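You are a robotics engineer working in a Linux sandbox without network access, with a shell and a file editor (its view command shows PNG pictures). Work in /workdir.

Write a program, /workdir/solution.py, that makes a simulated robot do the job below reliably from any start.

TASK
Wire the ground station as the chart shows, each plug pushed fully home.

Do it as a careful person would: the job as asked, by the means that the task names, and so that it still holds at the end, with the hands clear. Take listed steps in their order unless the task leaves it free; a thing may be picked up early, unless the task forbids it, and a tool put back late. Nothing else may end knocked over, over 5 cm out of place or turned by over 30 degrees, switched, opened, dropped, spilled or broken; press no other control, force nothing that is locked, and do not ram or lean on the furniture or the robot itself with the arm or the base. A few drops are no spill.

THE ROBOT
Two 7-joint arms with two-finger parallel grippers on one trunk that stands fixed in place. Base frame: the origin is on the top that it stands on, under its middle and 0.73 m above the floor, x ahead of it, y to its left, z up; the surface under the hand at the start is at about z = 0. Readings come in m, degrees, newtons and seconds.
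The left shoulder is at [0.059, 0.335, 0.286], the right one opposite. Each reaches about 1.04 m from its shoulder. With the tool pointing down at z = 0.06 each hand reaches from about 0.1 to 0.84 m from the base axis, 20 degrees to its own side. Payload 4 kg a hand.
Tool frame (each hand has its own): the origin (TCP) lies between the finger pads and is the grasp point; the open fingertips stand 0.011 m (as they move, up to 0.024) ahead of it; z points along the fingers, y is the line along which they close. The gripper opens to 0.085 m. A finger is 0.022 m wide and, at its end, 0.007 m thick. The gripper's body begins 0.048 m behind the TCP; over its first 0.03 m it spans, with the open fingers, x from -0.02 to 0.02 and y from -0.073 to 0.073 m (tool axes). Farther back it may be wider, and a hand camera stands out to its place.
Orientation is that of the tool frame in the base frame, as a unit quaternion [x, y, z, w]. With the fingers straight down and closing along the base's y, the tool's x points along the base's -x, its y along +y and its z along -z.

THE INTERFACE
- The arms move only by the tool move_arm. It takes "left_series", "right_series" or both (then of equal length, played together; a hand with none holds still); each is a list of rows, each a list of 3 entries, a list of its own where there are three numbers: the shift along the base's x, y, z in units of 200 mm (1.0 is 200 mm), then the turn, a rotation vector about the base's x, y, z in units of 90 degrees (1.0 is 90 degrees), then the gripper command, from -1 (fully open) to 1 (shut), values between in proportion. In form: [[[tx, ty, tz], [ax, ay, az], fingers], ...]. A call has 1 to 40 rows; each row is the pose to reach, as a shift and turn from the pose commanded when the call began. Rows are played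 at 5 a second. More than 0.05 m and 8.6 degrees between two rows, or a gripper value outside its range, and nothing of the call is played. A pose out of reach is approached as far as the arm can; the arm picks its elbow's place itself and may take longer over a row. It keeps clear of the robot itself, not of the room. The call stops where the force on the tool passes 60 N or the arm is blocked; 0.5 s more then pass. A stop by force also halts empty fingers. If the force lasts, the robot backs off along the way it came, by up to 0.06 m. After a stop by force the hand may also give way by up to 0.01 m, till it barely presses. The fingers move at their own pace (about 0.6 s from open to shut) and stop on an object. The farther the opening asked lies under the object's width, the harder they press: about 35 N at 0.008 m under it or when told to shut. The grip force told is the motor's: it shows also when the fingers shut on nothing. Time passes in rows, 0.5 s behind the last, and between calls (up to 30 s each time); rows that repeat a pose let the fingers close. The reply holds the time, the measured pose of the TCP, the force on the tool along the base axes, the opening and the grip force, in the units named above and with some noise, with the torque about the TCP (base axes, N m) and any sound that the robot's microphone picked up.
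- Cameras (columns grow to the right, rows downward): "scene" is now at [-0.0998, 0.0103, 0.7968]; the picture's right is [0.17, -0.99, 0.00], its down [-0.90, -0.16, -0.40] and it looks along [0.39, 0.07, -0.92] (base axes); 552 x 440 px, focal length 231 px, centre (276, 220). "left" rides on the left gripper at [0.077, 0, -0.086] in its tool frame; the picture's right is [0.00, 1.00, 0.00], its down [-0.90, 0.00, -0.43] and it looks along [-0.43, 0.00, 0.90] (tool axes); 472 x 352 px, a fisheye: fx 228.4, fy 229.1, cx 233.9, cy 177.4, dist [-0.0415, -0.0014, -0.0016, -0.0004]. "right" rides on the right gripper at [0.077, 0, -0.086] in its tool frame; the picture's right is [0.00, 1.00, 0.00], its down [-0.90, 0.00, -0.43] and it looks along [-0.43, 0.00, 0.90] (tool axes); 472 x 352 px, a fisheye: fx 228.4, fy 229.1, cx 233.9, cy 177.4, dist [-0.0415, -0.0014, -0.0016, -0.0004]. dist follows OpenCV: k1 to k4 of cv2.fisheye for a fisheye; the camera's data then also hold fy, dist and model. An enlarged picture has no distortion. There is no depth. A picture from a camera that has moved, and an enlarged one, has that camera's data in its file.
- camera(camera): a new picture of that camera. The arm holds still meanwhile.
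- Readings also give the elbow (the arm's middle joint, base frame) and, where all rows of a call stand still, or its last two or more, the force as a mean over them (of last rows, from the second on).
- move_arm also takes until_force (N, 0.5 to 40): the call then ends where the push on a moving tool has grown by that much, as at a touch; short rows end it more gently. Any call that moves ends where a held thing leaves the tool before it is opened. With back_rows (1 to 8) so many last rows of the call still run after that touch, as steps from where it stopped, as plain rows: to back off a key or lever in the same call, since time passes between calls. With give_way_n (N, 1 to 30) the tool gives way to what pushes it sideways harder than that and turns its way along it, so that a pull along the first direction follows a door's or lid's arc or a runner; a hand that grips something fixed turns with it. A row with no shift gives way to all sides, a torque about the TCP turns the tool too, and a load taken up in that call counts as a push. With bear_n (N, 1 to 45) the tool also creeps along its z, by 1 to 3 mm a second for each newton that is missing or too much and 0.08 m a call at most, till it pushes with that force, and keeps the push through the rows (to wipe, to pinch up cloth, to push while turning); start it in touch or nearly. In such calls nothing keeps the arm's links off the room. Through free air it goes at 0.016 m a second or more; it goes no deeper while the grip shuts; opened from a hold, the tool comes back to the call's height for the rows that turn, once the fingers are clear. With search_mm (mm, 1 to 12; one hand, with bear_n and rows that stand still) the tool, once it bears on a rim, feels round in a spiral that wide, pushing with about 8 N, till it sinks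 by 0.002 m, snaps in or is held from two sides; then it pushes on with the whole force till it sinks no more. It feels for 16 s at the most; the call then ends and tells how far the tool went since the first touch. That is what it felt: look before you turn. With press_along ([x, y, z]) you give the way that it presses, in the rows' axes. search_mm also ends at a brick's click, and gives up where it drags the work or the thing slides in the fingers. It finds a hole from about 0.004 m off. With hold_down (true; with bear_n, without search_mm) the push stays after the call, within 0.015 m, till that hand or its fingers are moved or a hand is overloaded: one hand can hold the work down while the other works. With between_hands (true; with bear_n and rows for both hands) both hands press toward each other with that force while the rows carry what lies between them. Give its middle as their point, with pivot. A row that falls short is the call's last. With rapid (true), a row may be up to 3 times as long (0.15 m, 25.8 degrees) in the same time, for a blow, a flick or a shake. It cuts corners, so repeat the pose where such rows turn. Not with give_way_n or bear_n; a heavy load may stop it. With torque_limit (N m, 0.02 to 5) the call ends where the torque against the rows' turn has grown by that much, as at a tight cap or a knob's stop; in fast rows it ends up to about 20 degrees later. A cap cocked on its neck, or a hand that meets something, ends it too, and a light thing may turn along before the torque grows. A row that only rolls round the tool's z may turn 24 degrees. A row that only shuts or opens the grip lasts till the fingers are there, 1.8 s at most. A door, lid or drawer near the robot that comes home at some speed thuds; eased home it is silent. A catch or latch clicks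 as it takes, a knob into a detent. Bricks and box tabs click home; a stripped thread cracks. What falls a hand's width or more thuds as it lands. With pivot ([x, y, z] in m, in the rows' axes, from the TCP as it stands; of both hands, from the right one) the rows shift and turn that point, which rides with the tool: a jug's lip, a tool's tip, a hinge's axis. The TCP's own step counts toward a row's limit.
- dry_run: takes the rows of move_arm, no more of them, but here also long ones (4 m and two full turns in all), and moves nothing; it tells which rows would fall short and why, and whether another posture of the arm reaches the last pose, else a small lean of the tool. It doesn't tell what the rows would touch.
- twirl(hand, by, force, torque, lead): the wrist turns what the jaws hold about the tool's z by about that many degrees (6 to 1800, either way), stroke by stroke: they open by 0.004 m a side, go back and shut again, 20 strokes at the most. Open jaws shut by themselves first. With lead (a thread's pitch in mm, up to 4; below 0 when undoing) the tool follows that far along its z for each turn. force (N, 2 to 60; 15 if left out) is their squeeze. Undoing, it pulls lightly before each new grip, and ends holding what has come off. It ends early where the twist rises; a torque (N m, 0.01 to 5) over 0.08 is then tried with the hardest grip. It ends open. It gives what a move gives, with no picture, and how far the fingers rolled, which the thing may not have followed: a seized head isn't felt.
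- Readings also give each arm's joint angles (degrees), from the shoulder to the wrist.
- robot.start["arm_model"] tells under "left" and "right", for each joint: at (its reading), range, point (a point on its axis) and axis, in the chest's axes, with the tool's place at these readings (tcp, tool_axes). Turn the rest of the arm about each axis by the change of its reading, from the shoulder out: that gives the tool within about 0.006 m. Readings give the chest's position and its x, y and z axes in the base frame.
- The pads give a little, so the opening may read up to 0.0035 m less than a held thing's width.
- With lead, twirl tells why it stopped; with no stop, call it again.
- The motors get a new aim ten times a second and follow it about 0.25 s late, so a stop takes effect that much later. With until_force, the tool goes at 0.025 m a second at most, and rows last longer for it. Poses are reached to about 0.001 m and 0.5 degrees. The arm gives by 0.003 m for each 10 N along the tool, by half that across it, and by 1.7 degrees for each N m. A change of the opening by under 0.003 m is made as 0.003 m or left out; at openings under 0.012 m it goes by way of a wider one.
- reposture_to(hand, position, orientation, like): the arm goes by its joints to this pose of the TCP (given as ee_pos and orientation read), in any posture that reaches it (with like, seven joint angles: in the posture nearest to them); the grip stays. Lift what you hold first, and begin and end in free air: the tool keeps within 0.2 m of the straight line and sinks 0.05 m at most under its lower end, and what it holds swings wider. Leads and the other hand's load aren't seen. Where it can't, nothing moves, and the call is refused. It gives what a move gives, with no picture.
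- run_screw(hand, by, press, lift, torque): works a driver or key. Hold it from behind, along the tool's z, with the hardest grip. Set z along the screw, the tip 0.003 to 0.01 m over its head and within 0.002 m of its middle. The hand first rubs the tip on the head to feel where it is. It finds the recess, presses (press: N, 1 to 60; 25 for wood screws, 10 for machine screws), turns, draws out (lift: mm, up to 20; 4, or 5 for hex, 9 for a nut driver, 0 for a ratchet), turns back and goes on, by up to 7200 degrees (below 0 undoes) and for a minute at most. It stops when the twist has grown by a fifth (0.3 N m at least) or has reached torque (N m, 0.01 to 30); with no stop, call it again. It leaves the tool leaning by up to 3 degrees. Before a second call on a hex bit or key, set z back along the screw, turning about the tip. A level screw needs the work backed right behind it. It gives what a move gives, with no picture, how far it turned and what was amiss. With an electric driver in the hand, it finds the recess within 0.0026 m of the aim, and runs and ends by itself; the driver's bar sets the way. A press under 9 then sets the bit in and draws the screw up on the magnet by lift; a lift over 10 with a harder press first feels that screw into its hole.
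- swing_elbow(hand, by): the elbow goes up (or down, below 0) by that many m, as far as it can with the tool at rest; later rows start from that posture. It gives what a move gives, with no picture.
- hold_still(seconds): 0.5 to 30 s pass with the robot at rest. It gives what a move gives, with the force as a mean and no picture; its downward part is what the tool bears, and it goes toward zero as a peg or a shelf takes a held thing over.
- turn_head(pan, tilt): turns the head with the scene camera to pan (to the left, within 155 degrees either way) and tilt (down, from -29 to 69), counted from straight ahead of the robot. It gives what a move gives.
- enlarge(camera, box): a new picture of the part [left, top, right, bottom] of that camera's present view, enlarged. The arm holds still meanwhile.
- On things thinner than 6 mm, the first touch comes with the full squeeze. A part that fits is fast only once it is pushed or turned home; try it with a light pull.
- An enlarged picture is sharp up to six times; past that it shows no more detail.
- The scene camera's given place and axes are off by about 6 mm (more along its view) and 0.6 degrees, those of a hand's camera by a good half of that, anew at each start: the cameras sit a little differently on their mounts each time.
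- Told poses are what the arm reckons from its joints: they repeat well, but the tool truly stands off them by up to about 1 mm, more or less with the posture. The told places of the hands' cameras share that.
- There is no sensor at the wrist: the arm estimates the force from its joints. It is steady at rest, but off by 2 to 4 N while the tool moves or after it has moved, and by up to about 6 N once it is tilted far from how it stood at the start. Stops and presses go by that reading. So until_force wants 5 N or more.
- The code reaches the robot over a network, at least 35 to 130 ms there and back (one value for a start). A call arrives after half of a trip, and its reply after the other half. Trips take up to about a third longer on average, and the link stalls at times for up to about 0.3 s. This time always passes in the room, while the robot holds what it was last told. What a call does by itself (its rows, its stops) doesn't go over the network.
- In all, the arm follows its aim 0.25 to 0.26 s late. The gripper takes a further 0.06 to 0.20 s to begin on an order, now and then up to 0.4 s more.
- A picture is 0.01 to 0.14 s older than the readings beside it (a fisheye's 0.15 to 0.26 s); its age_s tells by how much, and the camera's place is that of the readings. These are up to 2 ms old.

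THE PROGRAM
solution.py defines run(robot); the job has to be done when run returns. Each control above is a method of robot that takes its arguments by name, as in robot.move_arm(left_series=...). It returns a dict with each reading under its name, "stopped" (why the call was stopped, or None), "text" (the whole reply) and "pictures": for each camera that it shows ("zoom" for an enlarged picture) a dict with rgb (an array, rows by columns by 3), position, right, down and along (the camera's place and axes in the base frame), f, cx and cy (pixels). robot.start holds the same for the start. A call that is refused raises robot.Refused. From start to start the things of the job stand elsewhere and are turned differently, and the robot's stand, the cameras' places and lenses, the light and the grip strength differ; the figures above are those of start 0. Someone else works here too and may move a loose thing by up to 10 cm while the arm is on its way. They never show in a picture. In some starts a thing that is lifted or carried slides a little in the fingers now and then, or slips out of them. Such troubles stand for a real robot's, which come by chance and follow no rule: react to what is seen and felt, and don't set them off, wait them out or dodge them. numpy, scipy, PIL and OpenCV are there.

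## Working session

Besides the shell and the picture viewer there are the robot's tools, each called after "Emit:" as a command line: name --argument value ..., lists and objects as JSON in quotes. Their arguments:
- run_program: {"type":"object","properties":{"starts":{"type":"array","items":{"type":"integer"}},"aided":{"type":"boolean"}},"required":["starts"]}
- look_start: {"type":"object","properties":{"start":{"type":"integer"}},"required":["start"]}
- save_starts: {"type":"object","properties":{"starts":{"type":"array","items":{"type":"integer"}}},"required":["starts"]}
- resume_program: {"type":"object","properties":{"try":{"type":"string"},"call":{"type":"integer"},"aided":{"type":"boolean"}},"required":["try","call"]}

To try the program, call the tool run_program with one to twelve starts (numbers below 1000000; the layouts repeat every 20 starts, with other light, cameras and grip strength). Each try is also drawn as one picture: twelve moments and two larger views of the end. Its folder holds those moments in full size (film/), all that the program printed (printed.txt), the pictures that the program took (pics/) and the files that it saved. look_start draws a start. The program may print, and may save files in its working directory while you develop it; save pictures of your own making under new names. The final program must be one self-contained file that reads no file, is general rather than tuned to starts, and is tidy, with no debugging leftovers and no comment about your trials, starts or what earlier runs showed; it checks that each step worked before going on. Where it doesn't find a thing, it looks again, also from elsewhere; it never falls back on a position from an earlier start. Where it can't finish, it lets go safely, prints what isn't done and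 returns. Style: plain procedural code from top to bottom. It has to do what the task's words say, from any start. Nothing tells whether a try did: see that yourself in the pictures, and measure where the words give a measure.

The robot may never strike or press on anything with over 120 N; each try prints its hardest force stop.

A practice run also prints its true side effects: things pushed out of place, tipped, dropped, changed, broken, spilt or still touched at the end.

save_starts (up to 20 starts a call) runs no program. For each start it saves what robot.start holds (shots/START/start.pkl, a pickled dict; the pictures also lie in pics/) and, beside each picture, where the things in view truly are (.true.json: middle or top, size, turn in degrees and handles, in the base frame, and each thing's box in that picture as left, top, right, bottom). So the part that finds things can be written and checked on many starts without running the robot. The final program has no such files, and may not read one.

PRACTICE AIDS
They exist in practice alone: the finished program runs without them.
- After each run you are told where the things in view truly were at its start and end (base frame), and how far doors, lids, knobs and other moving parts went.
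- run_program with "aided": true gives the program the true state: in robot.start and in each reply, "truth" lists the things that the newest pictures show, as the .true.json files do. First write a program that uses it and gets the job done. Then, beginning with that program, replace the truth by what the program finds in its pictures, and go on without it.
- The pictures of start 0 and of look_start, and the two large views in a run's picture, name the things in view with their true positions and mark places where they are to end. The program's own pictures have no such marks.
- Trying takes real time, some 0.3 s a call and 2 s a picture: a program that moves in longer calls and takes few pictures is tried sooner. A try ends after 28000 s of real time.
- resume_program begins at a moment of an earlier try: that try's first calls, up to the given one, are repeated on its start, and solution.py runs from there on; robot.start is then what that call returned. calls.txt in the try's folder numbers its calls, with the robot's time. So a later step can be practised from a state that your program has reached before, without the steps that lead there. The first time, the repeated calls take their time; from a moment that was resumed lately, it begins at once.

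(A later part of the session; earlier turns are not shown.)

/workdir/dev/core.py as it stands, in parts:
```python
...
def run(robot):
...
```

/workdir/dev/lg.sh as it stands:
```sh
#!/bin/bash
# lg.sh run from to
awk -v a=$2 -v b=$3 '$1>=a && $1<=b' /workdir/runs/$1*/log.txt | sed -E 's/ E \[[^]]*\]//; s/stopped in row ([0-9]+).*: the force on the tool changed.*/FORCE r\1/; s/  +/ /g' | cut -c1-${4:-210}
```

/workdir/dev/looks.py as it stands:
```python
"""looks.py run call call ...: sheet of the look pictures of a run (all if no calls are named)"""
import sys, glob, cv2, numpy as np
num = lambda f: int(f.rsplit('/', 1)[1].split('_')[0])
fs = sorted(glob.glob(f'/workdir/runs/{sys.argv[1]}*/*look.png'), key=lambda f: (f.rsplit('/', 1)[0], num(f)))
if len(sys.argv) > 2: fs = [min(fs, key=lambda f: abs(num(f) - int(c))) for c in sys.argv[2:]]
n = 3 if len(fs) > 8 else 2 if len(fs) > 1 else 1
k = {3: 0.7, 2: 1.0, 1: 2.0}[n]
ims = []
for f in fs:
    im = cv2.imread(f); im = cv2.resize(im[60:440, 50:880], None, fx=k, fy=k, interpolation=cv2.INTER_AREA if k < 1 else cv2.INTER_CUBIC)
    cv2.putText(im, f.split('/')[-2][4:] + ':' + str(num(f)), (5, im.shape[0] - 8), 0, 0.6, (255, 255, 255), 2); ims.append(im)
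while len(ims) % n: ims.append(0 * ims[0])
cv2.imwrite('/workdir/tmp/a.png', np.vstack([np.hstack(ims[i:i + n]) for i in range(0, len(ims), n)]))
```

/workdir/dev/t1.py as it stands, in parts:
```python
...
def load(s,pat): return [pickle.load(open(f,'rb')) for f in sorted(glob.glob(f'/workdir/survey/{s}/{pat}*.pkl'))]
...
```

Emit:
run_program --starts '[22,23,24,45,37,39]'

```text
start 22: the program ran to its end; ended at 764 s after 426 calls; force stops 0; side effects: none; picture: runs/016_start22/film.png
truly, at the start (base frame, m): power lead middle [0.308, -0.128, 0.003]; power plug middle [0.258, 0.088, 0.006], turned -72.0 degrees; power plug middle [0.359, -0.343, 0.006], turned -64.0 degrees; video lead middle [0.392, 0.106, 0.003]; video plug middle [0.447, 0.317, 0.006], turned -116.0 degrees; video plug middle [0.337, -0.104, 0.006], turned -97.0 degrees; power lead middle [0.328, -0.044, 0.003]; power plug middle [0.343, 0.177, 0.006], turned 28.0 degrees; power plug middle [0.31, -0.264, 0.006], turned -95.0 degrees; video lead middle [0.411, 0.056, 0.004]; video plug middle [0.356, 0.271, 0.006], turned -18.0 degrees; video plug middle [0.441, -0.165, 0.006], turned -85.0 degrees; power lead middle [0.435, -0.124, 0.003]; power plug middle [0.447, 0.097, 0.006], turned -80.0 degrees; power plug middle [0.426, -0.344, 0.006], turned -78.0 degrees; wiring chart middle [0.648, 0.031, 0.133], turned -87.0 degrees
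truly, at the end (base frame, m): power lead middle [0.357, -0.005, 0.02]; power plug middle [0.46, 0.095, 0.042], turned -67.0 degrees; power plug middle [0.46, -0.121, 0.042], turned -85.0 degrees; video lead middle [0.359, -0.079, 0.019]; video plug middle [0.462, 0.043, 0.042], turned 54.0 degrees; video plug middle [0.463, -0.191, 0.042], turned 111.0 degrees; power lead middle [0.386, 0.096, 0.03]; power plug middle [0.46, 0.262, 0.042], turned 74.0 degrees; power plug middle [0.46, -0.069, 0.042], turned -18.0 degrees; video lead middle [0.355, 0.144, 0.021]; video plug middle [0.462, 0.208, 0.042], turned 47.0 degrees; video plug middle [0.462, 0.147, 0.042], turned 90.0 degrees; power lead middle [0.358, -0.135, 0.02]; power plug middle [0.46, -0.017, 0.042], turned 67.0 degrees; power plug middle [0.46, -0.245, 0.042], turned 47.0 degrees; scrap tray middle [0.388, -0.46, 0.012], turned -90.0 degrees
All leads are wired as the chart shows, and every plug is home.

start 23: the program ran to its end; ended at 664 s after 447 calls; force stops 1, the hardest at 60 N; side effects: none; picture: runs/016_start23/film.png
truly, at the start (base frame, m): power lead middle [0.214, 0.198, 0.003]; power plug middle [0.328, 0.388, 0.006], turned -100.0 degrees; power plug middle [0.101, 0.008, 0.006], turned -82.0 degrees; video lead middle [0.375, 0.33, 0.003]; video plug middle [0.53, 0.491, 0.006], turned -128.0 degrees; video plug middle [0.22, 0.169, 0.006], turned -122.0 degrees; power lead middle [0.483, 0.216, 0.003]; power plug middle [0.642, 0.37, 0.006], turned -115.0 degrees; power plug middle [0.323, 0.063, 0.006], turned -97.0 degrees; video lead middle [0.347, 0.181, 0.004]; video plug middle [0.502, 0.334, 0.006], turned -167.0 degrees; video plug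 middle [0.18, 0.037, 0.006], turned -164.0 degrees; power lead middle [0.382, 0.225, 0.003]; power plug middle [0.512, 0.404, 0.006], turned -107.0 degrees; power plug middle [0.254, 0.046, 0.006], turned -90.0 degrees; wiring chart middle [0.578, 0.018, 0.133], turned -133.0 degrees
truly, at the end (base frame, m): power lead middle [0.262, 0.111, 0.021]; power plug middle [0.419, 0.122, 0.042], turned 48.0 degrees; power plug middle [0.258, -0.039, 0.042], turned 22.0 degrees; video lead middle [0.473, 0.338, 0.022]; video plug middle [0.58, 0.28, 0.042], turned -124.0 degrees; video plug middle [0.537, 0.236, 0.042], turned 174.0 degrees; power lead middle [0.371, 0.198, 0.017]; power plug middle [0.499, 0.201, 0.042], turned -123.0 degrees; power plug middle [0.345, 0.049, 0.041], turned -134.0 degrees; video lead middle [0.304, 0.151, 0.02]; video plug middle [0.463, 0.164, 0.042], turned 136.0 degrees; video plug middle [0.298, -0.002, 0.042], turned 50.0 degrees; power lead middle [0.443, 0.254, 0.028]; power plug middle [0.617, 0.319, 0.042], turned -19.0 degrees; power plug middle [0.383, 0.086, 0.042], turned -96.0 degrees; scrap tray middle [0.055, -0.14, 0.012], turned -135.0 degrees
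All leads are wired as the chart shows, and every plug is home.

start 24: the program ran to its end; ended at 637 s after 367 calls; force stops 0; side effects: none; picture: runs/016_start24/film.png
truly, at the start (base frame, m): power lead middle [0.316, -0.093, 0.004]; power plug middle [0.244, 0.115, 0.006], turned -102.0 degrees; power plug middle [0.38, -0.305, 0.006], turned -151.0 degrees; video lead middle [0.394, 0.086, 0.005]; video plug middle [0.444, 0.304, 0.006], turned -31.0 degrees; video plug middle [0.34, -0.131, 0.008], turned -161.0 degrees; power lead middle [0.314, -0.105, 0.003]; power plug middle [0.361, 0.108, 0.008], turned -9.0 degrees; power plug middle [0.285, -0.319, 0.006], turned -164.0 degrees; video lead middle [0.362, -0.007, 0.003]; video plug middle [0.367, 0.215, 0.006], turned -90.0 degrees; video plug middle [0.371, -0.228, 0.006], turned -176.0 degrees; power lead middle [0.358, 0.006, 0.003]; power plug middle [0.317, 0.223, 0.006], turned 125.0 degrees; power plug middle [0.401, -0.212, 0.006], turned 101.0 degrees; wiring chart middle [0.647, 0.005, 0.133], turned -90.0 degrees
truly, at the end (base frame, m): power lead middle [0.357, -0.136, 0.021]; power plug middle [0.46, -0.017, 0.041], turned 24.0 degrees; power plug middle [0.46, -0.245, 0.043], turned 42.0 degrees; video lead middle [0.367, -0.05, 0.023]; video plug middle [0.462, 0.043, 0.042], turned -66.0 degrees; video plug middle [0.463, -0.191, 0.042], turned 155.0 degrees; power lead middle [0.288, -0.125, 0.006]; power plug middle [0.347, 0.085, 0.006], turned -68.0 degrees; power plug middle [0.285, -0.34, 0.006], turned -140.0 degrees; video lead middle [0.361, 0.044, 0.019]; video plug middle [0.365, 0.117, 0.006], turned -117.0 degrees; video plug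 middle [0.462, 0.147, 0.042], turned 104.0 degrees; power lead middle [0.362, -0.007, 0.019]; power plug middle [0.46, 0.095, 0.041], turned 6.0 degrees; power plug middle [0.459, -0.121, 0.042], turned 103.0 degrees; scrap tray middle [0.388, -0.46, 0.012], turned -90.0 degrees
Not done: the power lead between sockets 1 and 7 from the left.
Not done: the video lead between sockets 2 and 3 from the left.

start 45: the program ran to its end; ended at 729 s after 535 calls; force stops 0; side effects: none; picture: runs/016_start45/film.png
truly, at the start (base frame, m): power lead middle [0.245, 0.224, 0.003]; power plug middle [0.404, 0.378, 0.006], turned -115.0 degrees; power plug middle [0.086, 0.07, 0.006], turned -97.0 degrees; video lead middle [0.362, 0.147, 0.003]; video plug middle [0.469, 0.342, 0.006], turned -112.0 degrees; video plug middle [0.242, -0.041, 0.006], turned -127.0 degrees; power lead middle [0.365, 0.279, 0.003]; power plug middle [0.514, 0.443, 0.006], turned -79.0 degrees; power plug middle [0.217, 0.115, 0.006], turned -70.0 degrees; video lead middle [0.368, 0.218, 0.004]; video plug middle [0.518, 0.372, 0.006], turned -61.0 degrees; video plug middle [0.215, 0.066, 0.006], turned -170.0 degrees; power lead middle [0.471, 0.265, 0.003]; power plug middle [0.598, 0.447, 0.006], turned 52.0 degrees; power plug middle [0.34, 0.087, 0.006], turned 47.0 degrees; wiring chart middle [0.634, 0.064, 0.133], turned -134.0 degrees
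truly, at the end (base frame, m): power lead middle [0.248, 0.148, 0.017]; power plug middle [0.228, 0.256, 0.006], turned -55.0 degrees; power plug middle [0.418, 0.121, 0.042], turned -156.0 degrees; video lead middle [0.373, 0.205, 0.011]; video plug middle [0.489, 0.382, 0.006], turned -13.0 degrees; video plug middle [0.333, 0.033, 0.042], turned 36.0 degrees; power lead middle [0.298, 0.146, 0.019]; power plug middle [0.455, 0.157, 0.041], turned -39.0 degrees; power plug middle [0.293, -0.004, 0.042], turned 34.0 degrees; video lead middle [0.364, 0.225, 0.004]; video plug middle [0.522, 0.377, 0.006], turned -108.0 degrees; video plug middle [0.214, 0.067, 0.006], turned -97.0 degrees; power lead middle [0.43, 0.259, 0.014]; power plug middle [0.577, 0.419, 0.006], turned -54.0 degrees; power plug middle [0.381, 0.084, 0.042], turned -44.0 degrees; scrap tray middle [0.09, -0.105, 0.012], turned -135.0 degrees
Not done: the power lead between sockets 1 and 7 from the left.
Not done: the video lead between sockets 2 and 3 from the left.
Not done: the power lead between sockets 4 and 8 from the left.
Not done: the video lead between sockets 5 and 9 from the left.

start 37: the program ran to its end; ended at 552 s after 323 calls; force stops 0; side effects: none; picture: runs/016_start37/film.png
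truly, at the start (base frame, m): power lead middle [0.228, 0.037, 0.003]; power plug middle [0.228, 0.259, 0.006], turned -1.0 degrees; power plug middle [0.232, -0.184, 0.006], turned -87.0 degrees; video lead middle [0.246, -0.066, 0.003]; video plug middle [0.289, 0.154, 0.006], turned -20.0 degrees; video plug middle [0.208, -0.286, 0.006], turned -96.0 degrees; power lead middle [0.334, -0.058, 0.004]; power plug middle [0.333, 0.162, 0.006], turned -155.0 degrees; power plug middle [0.352, -0.276, 0.006], turned 17.0 degrees; video lead middle [0.308, 0.011, 0.003]; video plug middle [0.32, 0.225, 0.006], turned -89.0 degrees; video plug middle [0.39, -0.188, 0.006], turned -9.0 degrees; power lead middle [0.431, -0.071, 0.003]; power plug middle [0.422, 0.15, 0.006], turned -66.0 degrees; power plug middle [0.44, -0.292, 0.006], turned -48.0 degrees; wiring chart middle [0.641, 0.029, 0.133], turned -89.0 degrees
truly, at the end (base frame, m): power lead middle [0.358, -0.129, 0.022]; power plug middle [0.46, -0.015, 0.042], turned -96.0 degrees; power plug middle [0.46, -0.245, 0.042], turned -66.0 degrees; video lead middle [0.429, 0.085, 0.045]; video plug middle [0.462, 0.207, 0.042], turned 100.0 degrees; video plug middle [0.462, 0.146, 0.042], turned -79.0 degrees; power lead middle [0.388, 0.094, 0.024]; power plug middle [0.459, 0.262, 0.042], turned -168.0 degrees; power plug middle [0.46, -0.069, 0.043], turned -2.0 degrees; video lead middle [0.358, -0.079, 0.021]; video plug middle [0.462, 0.043, 0.042], turned -32.0 degrees; video plug middle [0.463, -0.191, 0.042], turned 66.0 degrees; power lead middle [0.356, -0.019, 0.019]; power plug middle [0.46, 0.095, 0.042], turned 47.0 degrees; power plug middle [0.46, -0.121, 0.042], turned 16.0 degrees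; scrap tray middle [0.388, -0.46, 0.012], turned -90.0 degrees
All leads are wired as the chart shows, and every plug is home.

start 39: the program ran to its end; ended at 615 s after 355 calls; force stops 1, the hardest at 61 N; side effects: none; picture: runs/016_start39/film.png
truly, at the start (base frame, m): power lead middle [0.234, -0.024, 0.003]; power plug middle [0.222, 0.197, 0.006], turned -66.0 degrees; power plug middle [0.247, -0.245, 0.006], turned -48.0 degrees; video lead middle [0.305, 0.056, 0.003]; video plug middle [0.328, 0.279, 0.006], turned -90.0 degrees; video plug middle [0.282, -0.166, 0.006], turned -84.0 degrees; power lead middle [0.407, -0.099, 0.003]; power plug middle [0.447, 0.116, 0.006], turned -90.0 degrees; power plug middle [0.377, -0.316, 0.006], turned -96.0 degrees; video lead middle [0.428, 0.1, 0.003]; video plug middle [0.432, 0.324, 0.006], turned 75.0 degrees; video plug middle [0.441, -0.121, 0.006], turned -79.0 degrees; power lead middle [0.407, 0.012, 0.004]; power plug middle [0.404, 0.233, 0.006], turned -73.0 degrees; power plug middle [0.418, -0.208, 0.006], turned -73.0 degrees; wiring chart middle [0.643, 0.022, 0.133], turned -87.0 degrees
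truly, at the end (base frame, m): power lead middle [0.357, -0.134, 0.023]; power plug middle [0.46, -0.017, 0.043], turned -113.0 degrees; power plug middle [0.46, -0.245, 0.043], turned -31.0 degrees; video lead middle [0.345, 0.174, 0.021]; video plug middle [0.462, 0.208, 0.042], turned 1.0 degrees; video plug middle [0.462, 0.147, 0.042], turned 59.0 degrees; power lead middle [0.366, -0.041, 0.02]; power plug middle [0.46, 0.095, 0.042], turned -90.0 degrees; power plug middle [0.46, -0.121, 0.042], turned -171.0 degrees; video lead middle [0.369, -0.05, 0.021]; video plug middle [0.462, 0.043, 0.042], turned 98.0 degrees; video plug middle [0.462, -0.191, 0.042], turned -90.0 degrees; power lead middle [0.387, 0.095, 0.023]; power plug middle [0.46, 0.262, 0.042], turned 152.0 degrees; power plug middle [0.46, -0.069, 0.042], turned 25.0 degrees; scrap tray middle [0.388, -0.46, 0.012], turned -90.0 degrees
All leads are wired as the chart shows, and every plug is home.
```

```bash
cd /workdir && dev/sum.sh 016
```

```text
== 016_start22: 24 steps,  426 764.4 real time 1016
43:RlL25~ 59:YrL25~ 72:Yrcord~ 85:RrL7~ 98:Yr>8 115:Yl~ FAIL 125:Yl~ FAIL 135:Ylcord~ FAIL 145:Yr~ FAIL 155:Ylcord~ 169:Yl>4 186:Rr>9 search 204:Rl>5 221:Rl>3 FAIL 238:Rr>3 search 253:Rr~ FAIL 263:Rrcord~ 276:Rr>7 search FAIL 294:Rl>7 search 309:Rr>6 search 327:Rl>0 345:Yl>1 363:Yrcord~ 376:Yr>2 (389 hard)
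== 016_start23: 17 steps,  447 663.9 real time 775
take_ 53:RlL19~ 71:RrL19~ 88:Rl>3 110:Rl>7 search 133:Rl>0 155:Rl~ 173:Rr>6 search 195:Yl>8 search 218:Yl>4 (224 pop) lay_a FAIL 243:Rl>0 265:Yl>4 287:Yl>1 311:Yr~ 328:Yl>2 351:Rr>9 373:Rl>5 search FAIL 396:Rr>5
== 016_start24: 26 steps,  367 636.4 real time 832
46:YlL13cord~ 59:Rr>7 search plugs 81:Rl>3 98:Rr>9 search 116:Rl>5 search 134:Yr>8 152:Ylcord~ plugs 168:Yl>4 185:Yr>2 202:Yl~ FAIL 212:Ylcord~ FAIL 218:Yl~ FAIL 228:YlL13cord~ FAIL 238:Yr~ FAIL 248:Ylcord~ FAIL 258:Yl>1 FAIL 268:Yl>1 FAIL 278:Yl>1 FAIL 288:Yl>1 FAIL 298:Yl>1 FAIL 308:Yl>1 FAIL 318:Yl>1 FAIL 328:Yl>1 FAIL 338:Yl>1 FAIL 348:YrL7cord~ FAIL 358:Yr>1 FAIL
== 016_start37: 15 steps,  323 551.7 real time 659
43:RrL19~ take_ 59:RlL7~ 72:Rr>7 search 90:Rl>3 search 108:Rl>0 search 126:Rrcord~ 139:Rr>6 search 157:Yl>4 174:Yr>8 191:Yl>1 209:YlL19~ 222:Yr>2 240:Rr>9 search 259:Rl>5 search FAIL 277:Rr>5
== 016_start39: 18 steps,  355 614.8 real time 671
43:RlL25~ FAIL 53:RlL30~ FAIL 63:RrL30~ FAIL 73:YrL19~ 86:RlL25~ 100:YlL13~ take_ 118:RrL7~ 131:Rl>0 search 150:RlL30~ 163:Rr>6 search 181:Yl>4 198:Yr>8 216:Rr>7 234:Rl>3 251:Yl>1 269:Yr>2 search 288:Rr>5 search 306:Rl>9 search
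== 016_start45: 26 steps,  535 728.6 real time 916
take_ 71:YrL25~ 88:RrL13~ 105:Rr>7 126:Yr>8 147:Yrcord~ FAIL 162:Rr>9 search 186:Rrcord~ 203:Rr>5 225:Rr>6 search 247:Rrcord~ 263:Rr~ 280:Rr~ 297:Rr~ 314:Rr~ 331:Rr~ 348:Rr~ 365:Rr~ 382:Rr~ 399:Rr~ 416:Rr~ 433:Rr~ 450:Rr~ 468:Rr~ 485:Rr~ 502:Rr~ 519:Rr~
```

```bash
cd /workdir && python dev/looks.py 016_start24 45 58 80 97 133 151 184 201 227 257 && dev/lg.sh 016_start24 201 230 170
```

```text
 201 341.5 LOOK R S9(-1.0,0.64) S5(-1.0,0.65) | R S7(2.9,0.65) S3(1.9,0.57) | R (-120,70,59;0.61) (-186,-348,-75;0.80) | Y S2(1.9,0.58) (-100,98,89;0.66) | Y S4(1.9,0.55)
 202 341.5 STEP Y (-100,98,89;0.66) left tips 1.8 open 21 lean 0 run None to [-120. 133.] cost 2.81 1.4s
 202 341.5 take []
 203 349.0 > l 19 [0.3692, 0.1043, 0.0813] F [0.8, -1.0, 0.3] w 0.0208 J [12, 34, -32, 115, 29, 38, 25] 2.1s
 204 349.0 SIGHT l d [ 1.2 -0.4] turn -4 score 0.55
 205 350.4 > l 3 [0.3715, 0.1034, 0.0427] F [1.6, -0.5, 4.2] w 0.0212 J [15, 38, -29, 117, 34, 32, 25] 2.1s
 206 351.9 > l 6 {'until_force': 8} [0.3722, 0.1035, 0.0391] F [2.6, 0.3, 3.5] w 0.0212 J [16, 39, -28, 117, 35, 31, 24] FORCE r4
 207 353.0 > l 3 [0.372, 0.1036, 0.0392] F [2.2, 0.2, 2.8] w 0.0212 J [16, 39, -28, 117, 35, 32, 24] 2.3s
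 208 354.3 > l 4 [0.3704, 0.1031, 0.0934] F [1.5, -1.1, -2.2] w 0.0208 J [11, 33, -34, 114, 29, 40, 29] 2.0s
 208 354.3 = False
 209 358.1 > l 16 [0.3414, 0.5891, 0.2192] F [0.6, -0.6, 0.0] w 0.0208 J [-66, 18, -30, 104, 10, 60, 109] 2.0s
 211 358.1 LOOK R S9(-1.0,0.64) S5(-1.9,0.64) | R S7(2.9,0.65) S3(3.8,0.59) | R (-120,70,61;0.61) (-186,-348,-77;0.79) | Y S2(1.9,0.59) (-101,99,89;0.67) | Y S8(-1.0,0.63
 212 358.1 STEP Y (-101,99,89;0.67) left tips 0.8 open 14 lean 0 run 0.054 to [-190. -35.] cost 3.36 1.6s
 212 358.1 take []
 213 366.4 > l 21 [0.3589, 0.0361, 0.0807] F [0.9, -1.7, 1.3] w 0.014 J [19, 39, -37, 109, 34, 43, 42] 2.6s
 214 366.4 = False
 215 370.9 > l 19 [0.3419, 0.5895, 0.2193] F [1.4, -1.3, -0.5] w 0.014 J [-66, 18, -30, 104, 10, 59, 109] 2.2s
 217 370.9 LOOK R S9(-1.0,0.64) S5(-1.9,0.64) | R S7(2.9,0.65) S3(3.8,0.59) | R (-120,70,61;0.61) (-186,-348,-77;0.79) | Y S2(1.9,0.60) (-101,99,89;0.67) | Y S8(-1.0,0.63
 218 370.9 STEP Y (-101,99,89;0.67) left tips 4.5 open 21 lean 0 run None to [-121. 134.] cost 3.51 1.7s
 218 370.9 take []
 219 379.0 > l 19 [0.3685, 0.1049, 0.0841] F [1.5, -1.2, 0.4] w 0.0208 J [11, 34, -34, 115, 29, 39, 25] 2.2s
 220 379.0 SIGHT l d [ 2. -0.8] turn 2 score 0.65
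 221 380.4 > l 3 [0.3719, 0.1039, 0.0448] F [0.6, -0.5, -0.4] w 0.0208 J [15, 38, -28, 116, 33, 33, 20] 1.9s
 222 381.7 > l 5 {'until_force': 8} [0.3719, 0.1037, 0.0392] F [1.0, -1.1, 3.0] w 0.0212 J [16, 39, -27, 117, 34, 31, 18] FORCE r4
 223 382.9 > l 3 [0.3718, 0.1038, 0.0392] F [1.1, -1.3, 2.8] w 0.0212 J [16, 39, -27, 117, 34, 31, 18] 2.6s
 224 384.2 > l 4 [0.3708, 0.1042, 0.094] F [0.4, -2.1, -1.8] w 0.0208 J [11, 32, -34, 115, 28, 40, 24] 2.1s
 224 384.2 = False
 225 388.0 > l 16 [0.3409, 0.5892, 0.2198] F [1.1, -1.6, 0.0] w 0.0208 J [-67, 18, -31, 104, 11, 60, 109] 2.4s
 227 388.0 LOOK R S9(-1.0,0.64) S5(-1.9,0.64) | R S7(2.9,0.65) S3(3.8,0.60) | R (-120,71,59;0.63) (-186,-348,-77;0.79) | Y S2(1.9,0.58) (-102,100,89;0.67) | Y S8(-1.0,0.6
 228 388.0 STEP Y (-102,100,89;0.67) left tips 3.7 open 14 lean 13 run 0.018000000000000002 to [-125. 100.] cost 3.96 2.2s
 228 388.0 take []
 229 396.0 > l 20 [0.3526, 0.0704, 0.0788] F [0.3, -1.8, 0.1] w 0.014 J [28, 30, -27, 123, 52, 30, -9] 2.5s
```

View /workdir/tmp/a.png

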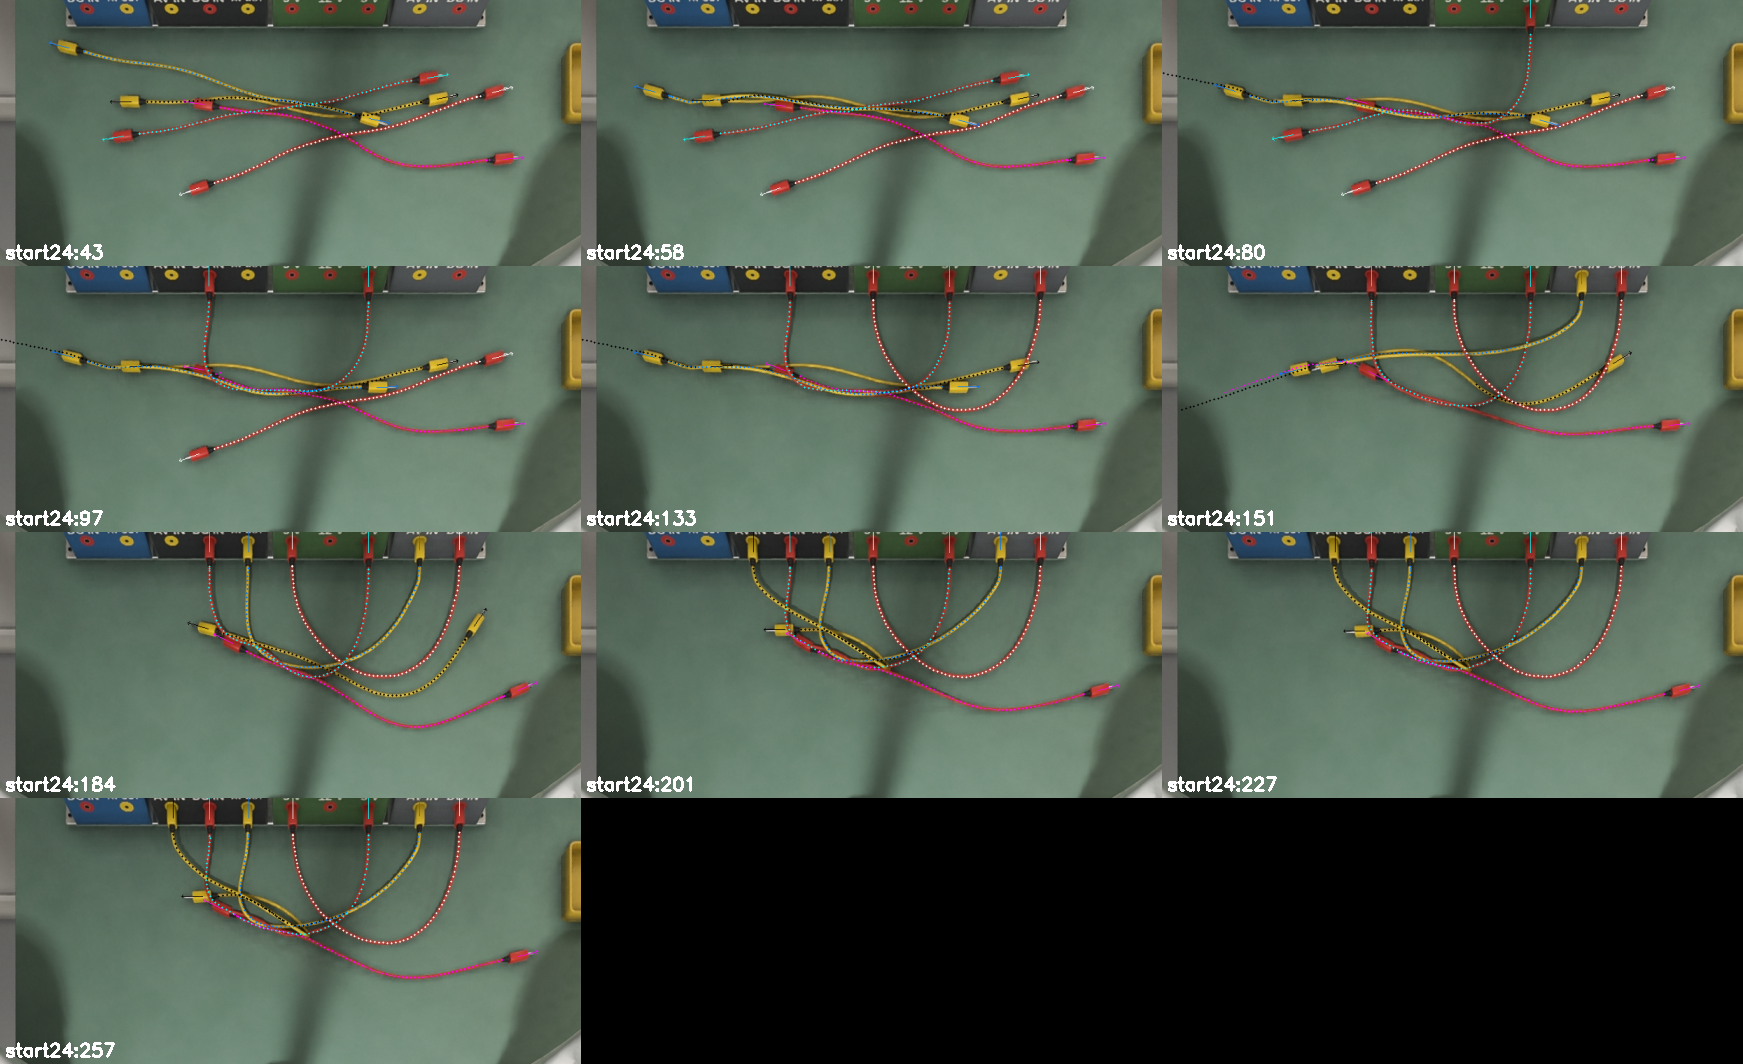

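```bash
cd /workdir && python dev/looks.py 016_start45 70 87 104 125 146 161 185 202 224 246 262 279 && grep -E "LOOK|STEP" runs/016_start45/log.txt | sed -E 's/  +/ /g' | cut -c1-230 | head -24; grep -E "dry" runs/016_start45/log.txt | sed -E 's/  +/ /g' | cut -c1-170 | head -24
```

```text
 70 66.2 LOOK R (-212,-346,-90;0.86) (-203,93,87;0.79) | R (-43,-155,-81;0.81) (-115,278,102;0.75) | R (-151,-222,-88;0.81) (-172,217,93;0.78) | Y (-24,-312,-75;0.73) (-131,111,106;0.76) | Y (-118,-255,-73;0.76) (-118,167,104;0.75
 71 66.2 STEP Y (-24,-312,-75;0.73) right tips 7.5 open 21 lean 25 run None to [ -96. -227.] cost 1.44 1.5s
 87 94.2 LOOK R (-212,-346,-90;0.86) (-203,93,87;0.79) | R (-43,-155,-81;0.82) (-115,278,102;0.75) | R (-151,-222,-88;0.80) (-172,217,93;0.77) | Y (-86,-243,-54;0.77) (-146,151,121;0.78) | Y (-118,-255,-73;0.76) (-118,172,102;0.75
 88 94.2 STEP R (-43,-155,-81;0.82) right tips 4.5 open 21 lean 13 run None to [-110. -150.] cost 1.10 2.9s
 104 121.1 LOOK R (-212,-346,-90;0.86) (-203,93,87;0.79) | R (-105,-158,-90;0.79) (-114,276,100;0.76) | R (-151,-222,-88;0.81) (-172,217,93;0.77) | Y (-85,-255,-60;0.76) (-145,154,123;0.79) | Y (-118,-255,-73;0.76) (-119,173,100;0
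 105 121.1 STEP R (-105,-158,-90;0.79) right tips 1.8 open 21 lean 0 run None to 7 cost 1.16 1.9s
 125 150.3 LOOK R (-212,-346,-90;0.86) (-203,93,87;0.79) | R S7(-1.0,0.80) (-111,245,89;0.75) | R (-151,-222,-88;0.81) (-172,217,93;0.78) | Y (-85,-255,-60;0.75) (-145,154,123;0.79) | Y (-118,-255,-73;0.76) (-118,173,96;0.75) 7s
 126 150.3 STEP Y (-85,-255,-60;0.75) right tips 1.8 open 21 lean 0 run None to 8 cost 1.28 1.8s
 146 177.5 LOOK R (-212,-346,-90;0.86) (-203,93,87;0.79) | R S7(-1.0,0.80) (-110,245,89;0.77) | R (-151,-222,-88;0.81) (-172,217,93;0.78) | Y S8(0.0,0.80) (-144,154,119;0.77) | Y (-119,-256,-75;0.75) (-119,173,98;0.75) 7s
 147 177.5 STEP Y (-144,154,119;0.77) right tips 0.8 open 14 lean 0 run 0.17400000000000002 to [-107. -60.] cost 6.16 2.1s
 161 195.4 LOOK R (-212,-346,-90;0.86) (-203,93,87;0.79) | R S7(-1.0,0.80) (-110,244,89;0.77) | R (-151,-222,-88;0.81) (-172,217,93;0.78) | Y S8(0.0,0.80) (-144,154,119;0.76) | Y (-119,-256,-75;0.75) (-119,174,96;0.76) 12s
 162 195.4 STEP R (-151,-222,-88;0.81) right tips 4.5 open 17 lean 0 run None to 9 cost 2.60 7.8s
 184 228.1 LOOK R (-212,-346,-90;0.86) (-203,93,87;0.79) | R S7(-1.0,0.79) (-110,244,89;0.76) | R S9(0.0,0.75) (-169,105,91;0.79) | Y S8(0.0,0.79) (-144,154,119;0.76) | Y (-119,-256,-75;0.76) (-119,174,96;0.75) 8s
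 186 228.1 STEP R (-169,105,91;0.79) right tips 0.8 open 14 lean 0 run 0.054 to [-168. -121.] cost 3.41 3.1s
 202 259.6 LOOK R (-212,-346,-90;0.87) (-203,93,87;0.79) | R S7(-1.0,0.79) (-110,244,89;0.76) | R S9(0.0,0.76) (-173,-53,68;0.80) | Y S8(0.0,0.80) (-144,154,119;0.77) | Y (-119,-256,-75;0.76) (-119,174,96;0.76) 8s
 203 259.6 STEP R (-173,-53,68;0.80) right tips 1.8 open 21 lean 0 run None to 5 cost 0.28 1.8s
 224 289.4 LOOK R (-212,-346,-90;0.87) (-203,93,87;0.79) | R S7(-1.0,0.79) (-110,244,89;0.76) | R S5(-0.0,0.77) S9(0.0,0.75) | Y S8(0.0,0.80) (-144,154,119;0.77) | Y (-119,-256,-75;0.74) (-119,174,96;0.76) 8s
 225 289.4 STEP R (-212,-346,-90;0.87) right tips 1.8 open 21 lean 0 run None to 6 cost 3.49 2.8s
 246 336.3 LOOK R S6(-1.0,0.81) (-199,122,50;0.82) | R S7(-1.0,0.79) (-110,244,89;0.76) | R S5(-0.0,0.77) S9(0.0,0.75) | Y S8(0.0,0.80) (-144,154,119;0.77) | Y (-119,-256,-75;0.74) (-119,174,96;0.75) 10s
 247 336.3 STEP R (-199,122,50;0.82) right tips 0.8 open 14 lean 0 run 0.162 to [-209. -196.] cost 3.61 2.1s
 262 362.4 LOOK R S6(-1.0,0.80) (-243,-25,87;0.81) | R S7(-0.0,0.79) (-110,244,89;0.76) | R S5(-0.0,0.77) S9(0.0,0.75) | Y S8(0.0,0.80) (-144,154,119;0.76) | Y (-119,-256,-75;0.73) (-119,174,96;0.76) 9s
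 263 362.4 STEP R (-243,-25,87;0.81) right tips 1.8 open 21 lean 0 run None to [-203. -91.] cost 1.12 1.9s
 279 387.1 LOOK R S6(-1.0,0.80) (-207,-82,78;0.81) | R S7(-1.0,0.78) (-110,244,89;0.76) | R S5(-0.0,0.77) S9(0.0,0.75) | Y S8(0.0,0.80) (-144,154,119;0.76) | Y (-120,-256,-75;0.72) (-119,174,96;0.77) 8s
 280 387.1 STEP R (-207,-82,78;0.81) right tips 1.8 open 21 lean 0 run None to [-208. -128.] cost 0.33 2.1s
 185 228.1 > dry right hand would fall short: row 15, 16, 17 (row 15: joint 4 at its end (1 is at the shoulder); short by 0.016 m and 2.0 degrees; another posture of t
```

View /workdir/tmp/a.png

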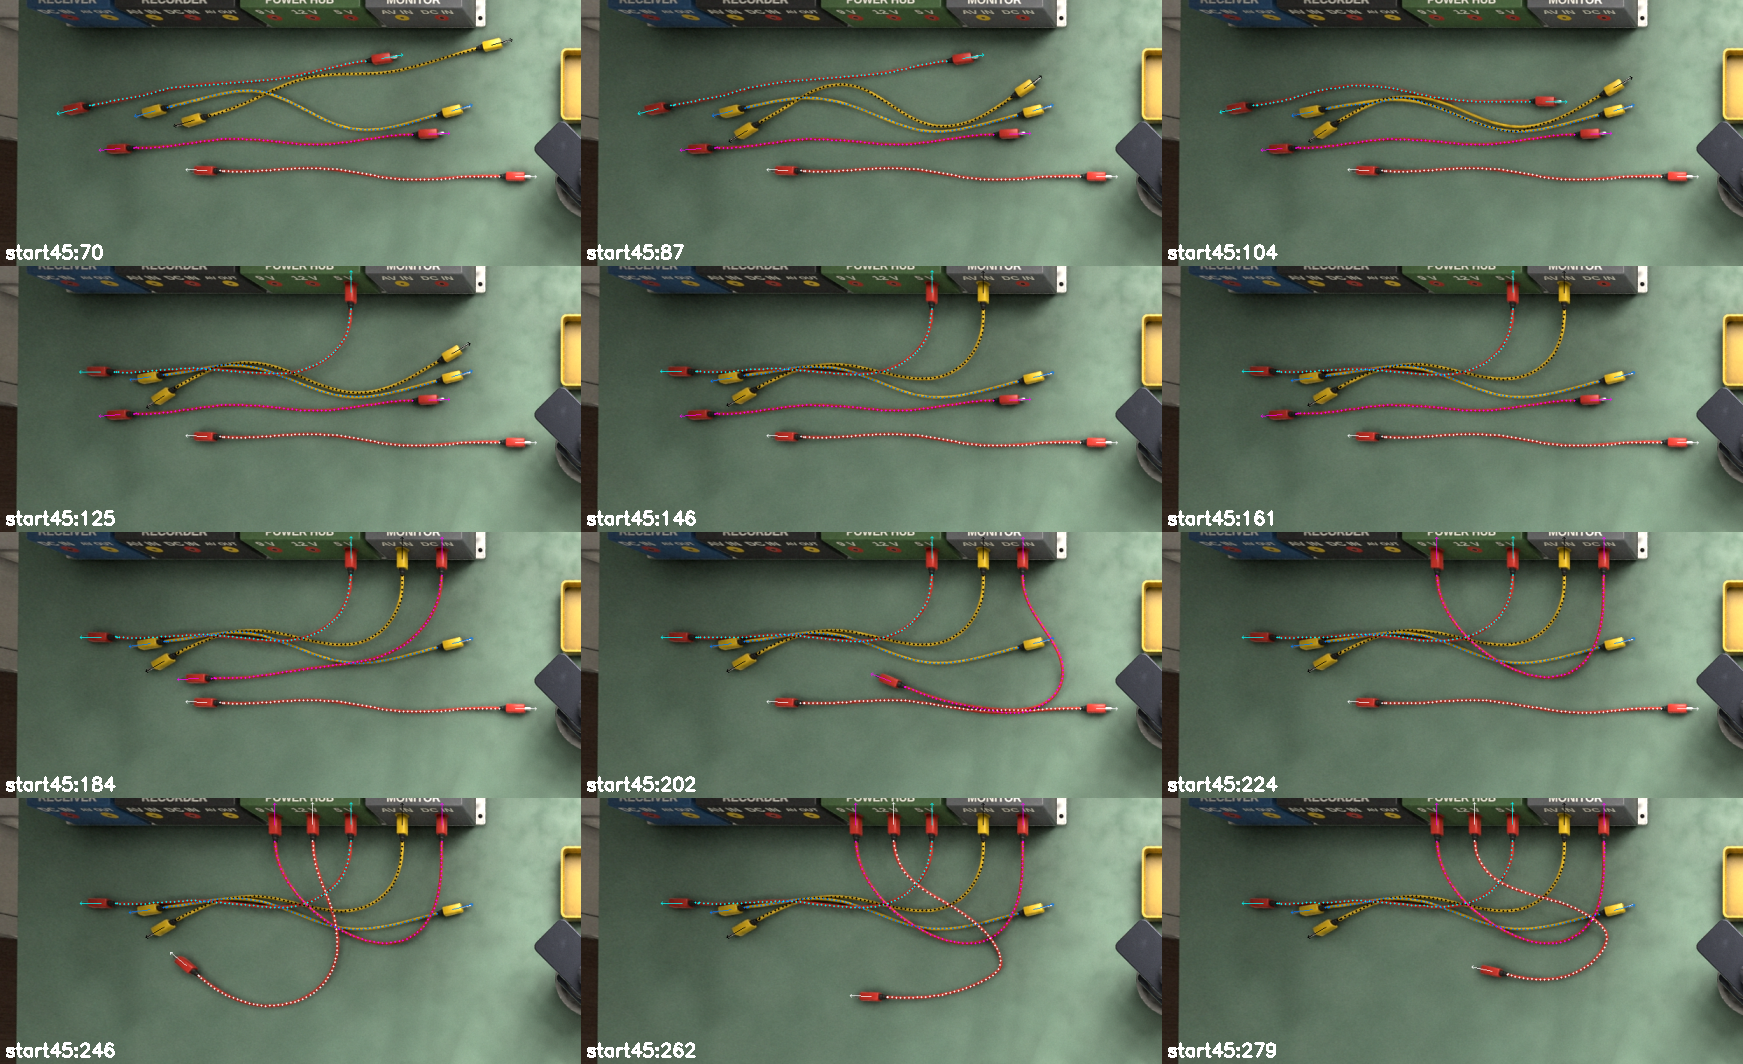

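```bash
cd /workdir && dev/lg.sh 016_start45 0 56 190; ls runs/016_start45/*hand.pkl | head -12
```

```text
 0 0.0 locate_station []
 6 1.1 = {origin=[0.5015 0.1728 0. ] yaw=-0.799}
 6 1.1 choose_wrist [left]
 6 1.1 take_posture [left True]
 7 4.4 > l 12 [0.4317, 0.5681, 0.286] F [0.4, -0.5, 1.4] w 0.0853 J [0, 23, 47, 87, -17, 76, -142] 1.6s
 8 17.0 > l 0 [0.4322, 0.5683, 0.2857] F [0.6, 1.1, 0.5] w 0.0853 J [-21, 19, 15, 87, 174, -74, -14] 6.3s
 9 18.8 > l 6 [0.3408, 0.5892, 0.2201] F [0.4, -0.5, 0.7] w 0.0853 J [-26, 15, 20, 106, 173, -59, -12] 1.1s
 9 18.8 choose_wrist [right]
 10 21.1 > r 9 [0.2354, -0.0922, 0.2199] F [1.7, 0.8, -0.1] w 0.0853 J [51, 4, -2, 119, 0, 55, 120] 1.2s
 10 21.1 look_at_chart []
 14 22.3 = [[0 6] [1 2] [3 7] [4 8] [5 9]]
 16 23.8 correct_hand_camera [left]
 17 25.6 > l 3 [0.3413, 0.589, 0.22] F [0.4, -0.3, 0.7] w 0.0117 J [-26, 15, 20, 106, 173, -59, -12] 0.9s
 18 25.6 = True
 18 25.6 measure_station [left]
 20 30.7 > l 17 [0.6341, 0.3996, 0.0849] F [1.8, -0.8, 1.2] w 0.0848 J [7, 50, 27, 75, 155, -60, 69] 3.1s
 23 32.3 > l 5 [0.5948, 0.3616, 0.0857] F [0.8, 0.6, 1.5] w 0.0848 J [12, 45, 27, 85, 155, -54, 68] 0.8s
 26 34.0 > l 5 [0.552, 0.3197, 0.0846] F [0.6, 1.2, 2.3] w 0.0848 J [18, 41, 28, 95, 155, -49, 65] 0.8s
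 29 35.7 > l 5 [0.5139, 0.2829, 0.085] F [0.4, 0.8, 2.0] w 0.0848 J [24, 37, 28, 102, 155, -45, 61] 0.8s
 32 37.9 > l 8 [0.3964, 0.1685, 0.0851] F [1.4, 0.3, 2.1] w 0.0848 J [47, 30, 29, 119, 155, -36, 44] 1.1s
 35 40.0 > l 7 [0.4778, 0.2472, 0.0845] F [0.0, -0.8, 1.0] w 0.0848 J [31, 34, 28, 109, 155, -42, 57] 1.0s
 38 41.6 > l 5 [0.434, 0.2044, 0.0855] F [0.9, 0.5, 2.2] w 0.0848 J [39, 32, 29, 115, 155, -38, 51] 0.9s
 41 44.2 > l 10 [0.271, 0.0458, 0.0849] F [-0.2, 0.6, 2.1] w 0.0848 J [75, 28, 29, 122, 155, -34, 17] 1.4s
 44 45.9 > l 5 [0.3097, 0.0841, 0.0854] F [-0.3, 0.3, 1.6] w 0.0848 J [66, 28, 29, 122, 155, -34, 26] 0.8s
 47 47.5 > l 5 [0.3593, 0.1328, 0.0843] F [0.3, 0.2, 1.6] w 0.0848 J [54, 28, 29, 121, 155, -34, 37] 0.9s
 49 51.7 > l 18 [0.3411, 0.5888, 0.2201] F [0.4, 0.1, 0.9] w 0.0216 J [6, 26, 68, 106, 153, -66, 10] 2.2s
 50 53.6 > l 0 [0.3411, 0.5887, 0.2203] F [0.5, 0.5, 0.9] w 0.0216 J [-14, 17, 36, 106, 168, -60, -6] 1.0s
 50 53.6 correct_hand_camera [right]
 51 55.3 > r 3 [0.2355, -0.0922, 0.2199] F [1.9, 0.6, -0.2] w 0.0125 J [51, 4, -2, 119, 0, 56, 120] 1.0s
 52 55.3 = True
 52 55.3 measure_station [right]
 54 58.8 > r 9 [0.2705, 0.0463, 0.085] F [1.1, 1.3, -0.5] w 0.0853 J [63, 33, 4, 107, -4, 40, 77] 1.3s
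runs/016_start45/018_hand.pkl
runs/016_start45/021_hand.pkl
runs/016_start45/024_hand.pkl
runs/016_start45/027_hand.pkl
runs/016_start45/030_hand.pkl
runs/016_start45/033_hand.pkl
runs/016_start45/036_hand.pkl
runs/016_start45/039_hand.pkl
runs/016_start45/042_hand.pkl
runs/016_start45/045_hand.pkl
runs/016_start45/048_hand.pkl
runs/016_start45/052_hand.pkl
```

```bash
cd /workdir && cat > dev/hands.py <<'EOF'
"""hands.py run call ...: sheet of hand pictures"""
import sys, glob, pickle, cv2, numpy as np
ims=[]
num = lambda f: int(f.rsplit('/', 1)[1].split('_')[0])
for a in sys.argv[1:]:
    if not a.isdigit() or a.startswith('0') and len(a)==3 and 0: run=a; continue
    f=min(glob.glob(f'/workdir/runs/{run}*/*hand.pkl'), key=lambda f: abs(num(f)-int(a)))
    im=pickle.load(open(f,'rb'))['picture']['rgb'][...,::-1]
    im=cv2.resize(im,(400,400*im.shape[0]//im.shape[1])); im=np.pad(im,((0,max(400-im.shape[0],0)),(0,0),(0,0)))[:400].copy()
    cv2.putText(im,run[4:]+':'+str(num(f)),(5,20),0,0.6,(255,255,255),2); ims.append(im)
n=min(4,len(ims))
while len(ims)%n: ims.append(0*ims[0])
cv2.imwrite('/workdir/tmp/a.png', np.vstack([np.hstack(ims[i:i+n]) for i in range(0,len(ims),n)]))
EOF
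python dev/hands.py 016_start45 18 21 24 33 42 55 016_start23 18 21; grep -E "origin|rings" runs/016_start45/log.txt
```

```text
   6    1.1 = {origin=[0.5015 0.1728 0.  ] yaw=-0.799}
  62   66.2   rings [9, 6, 5] [[-0.1, -0.3], [0.3, 0.3], [-0.3, 0.1]]
  62   66.2 = {origin=[0.4802 0.1694 0.  ] yaw=-0.781}
```

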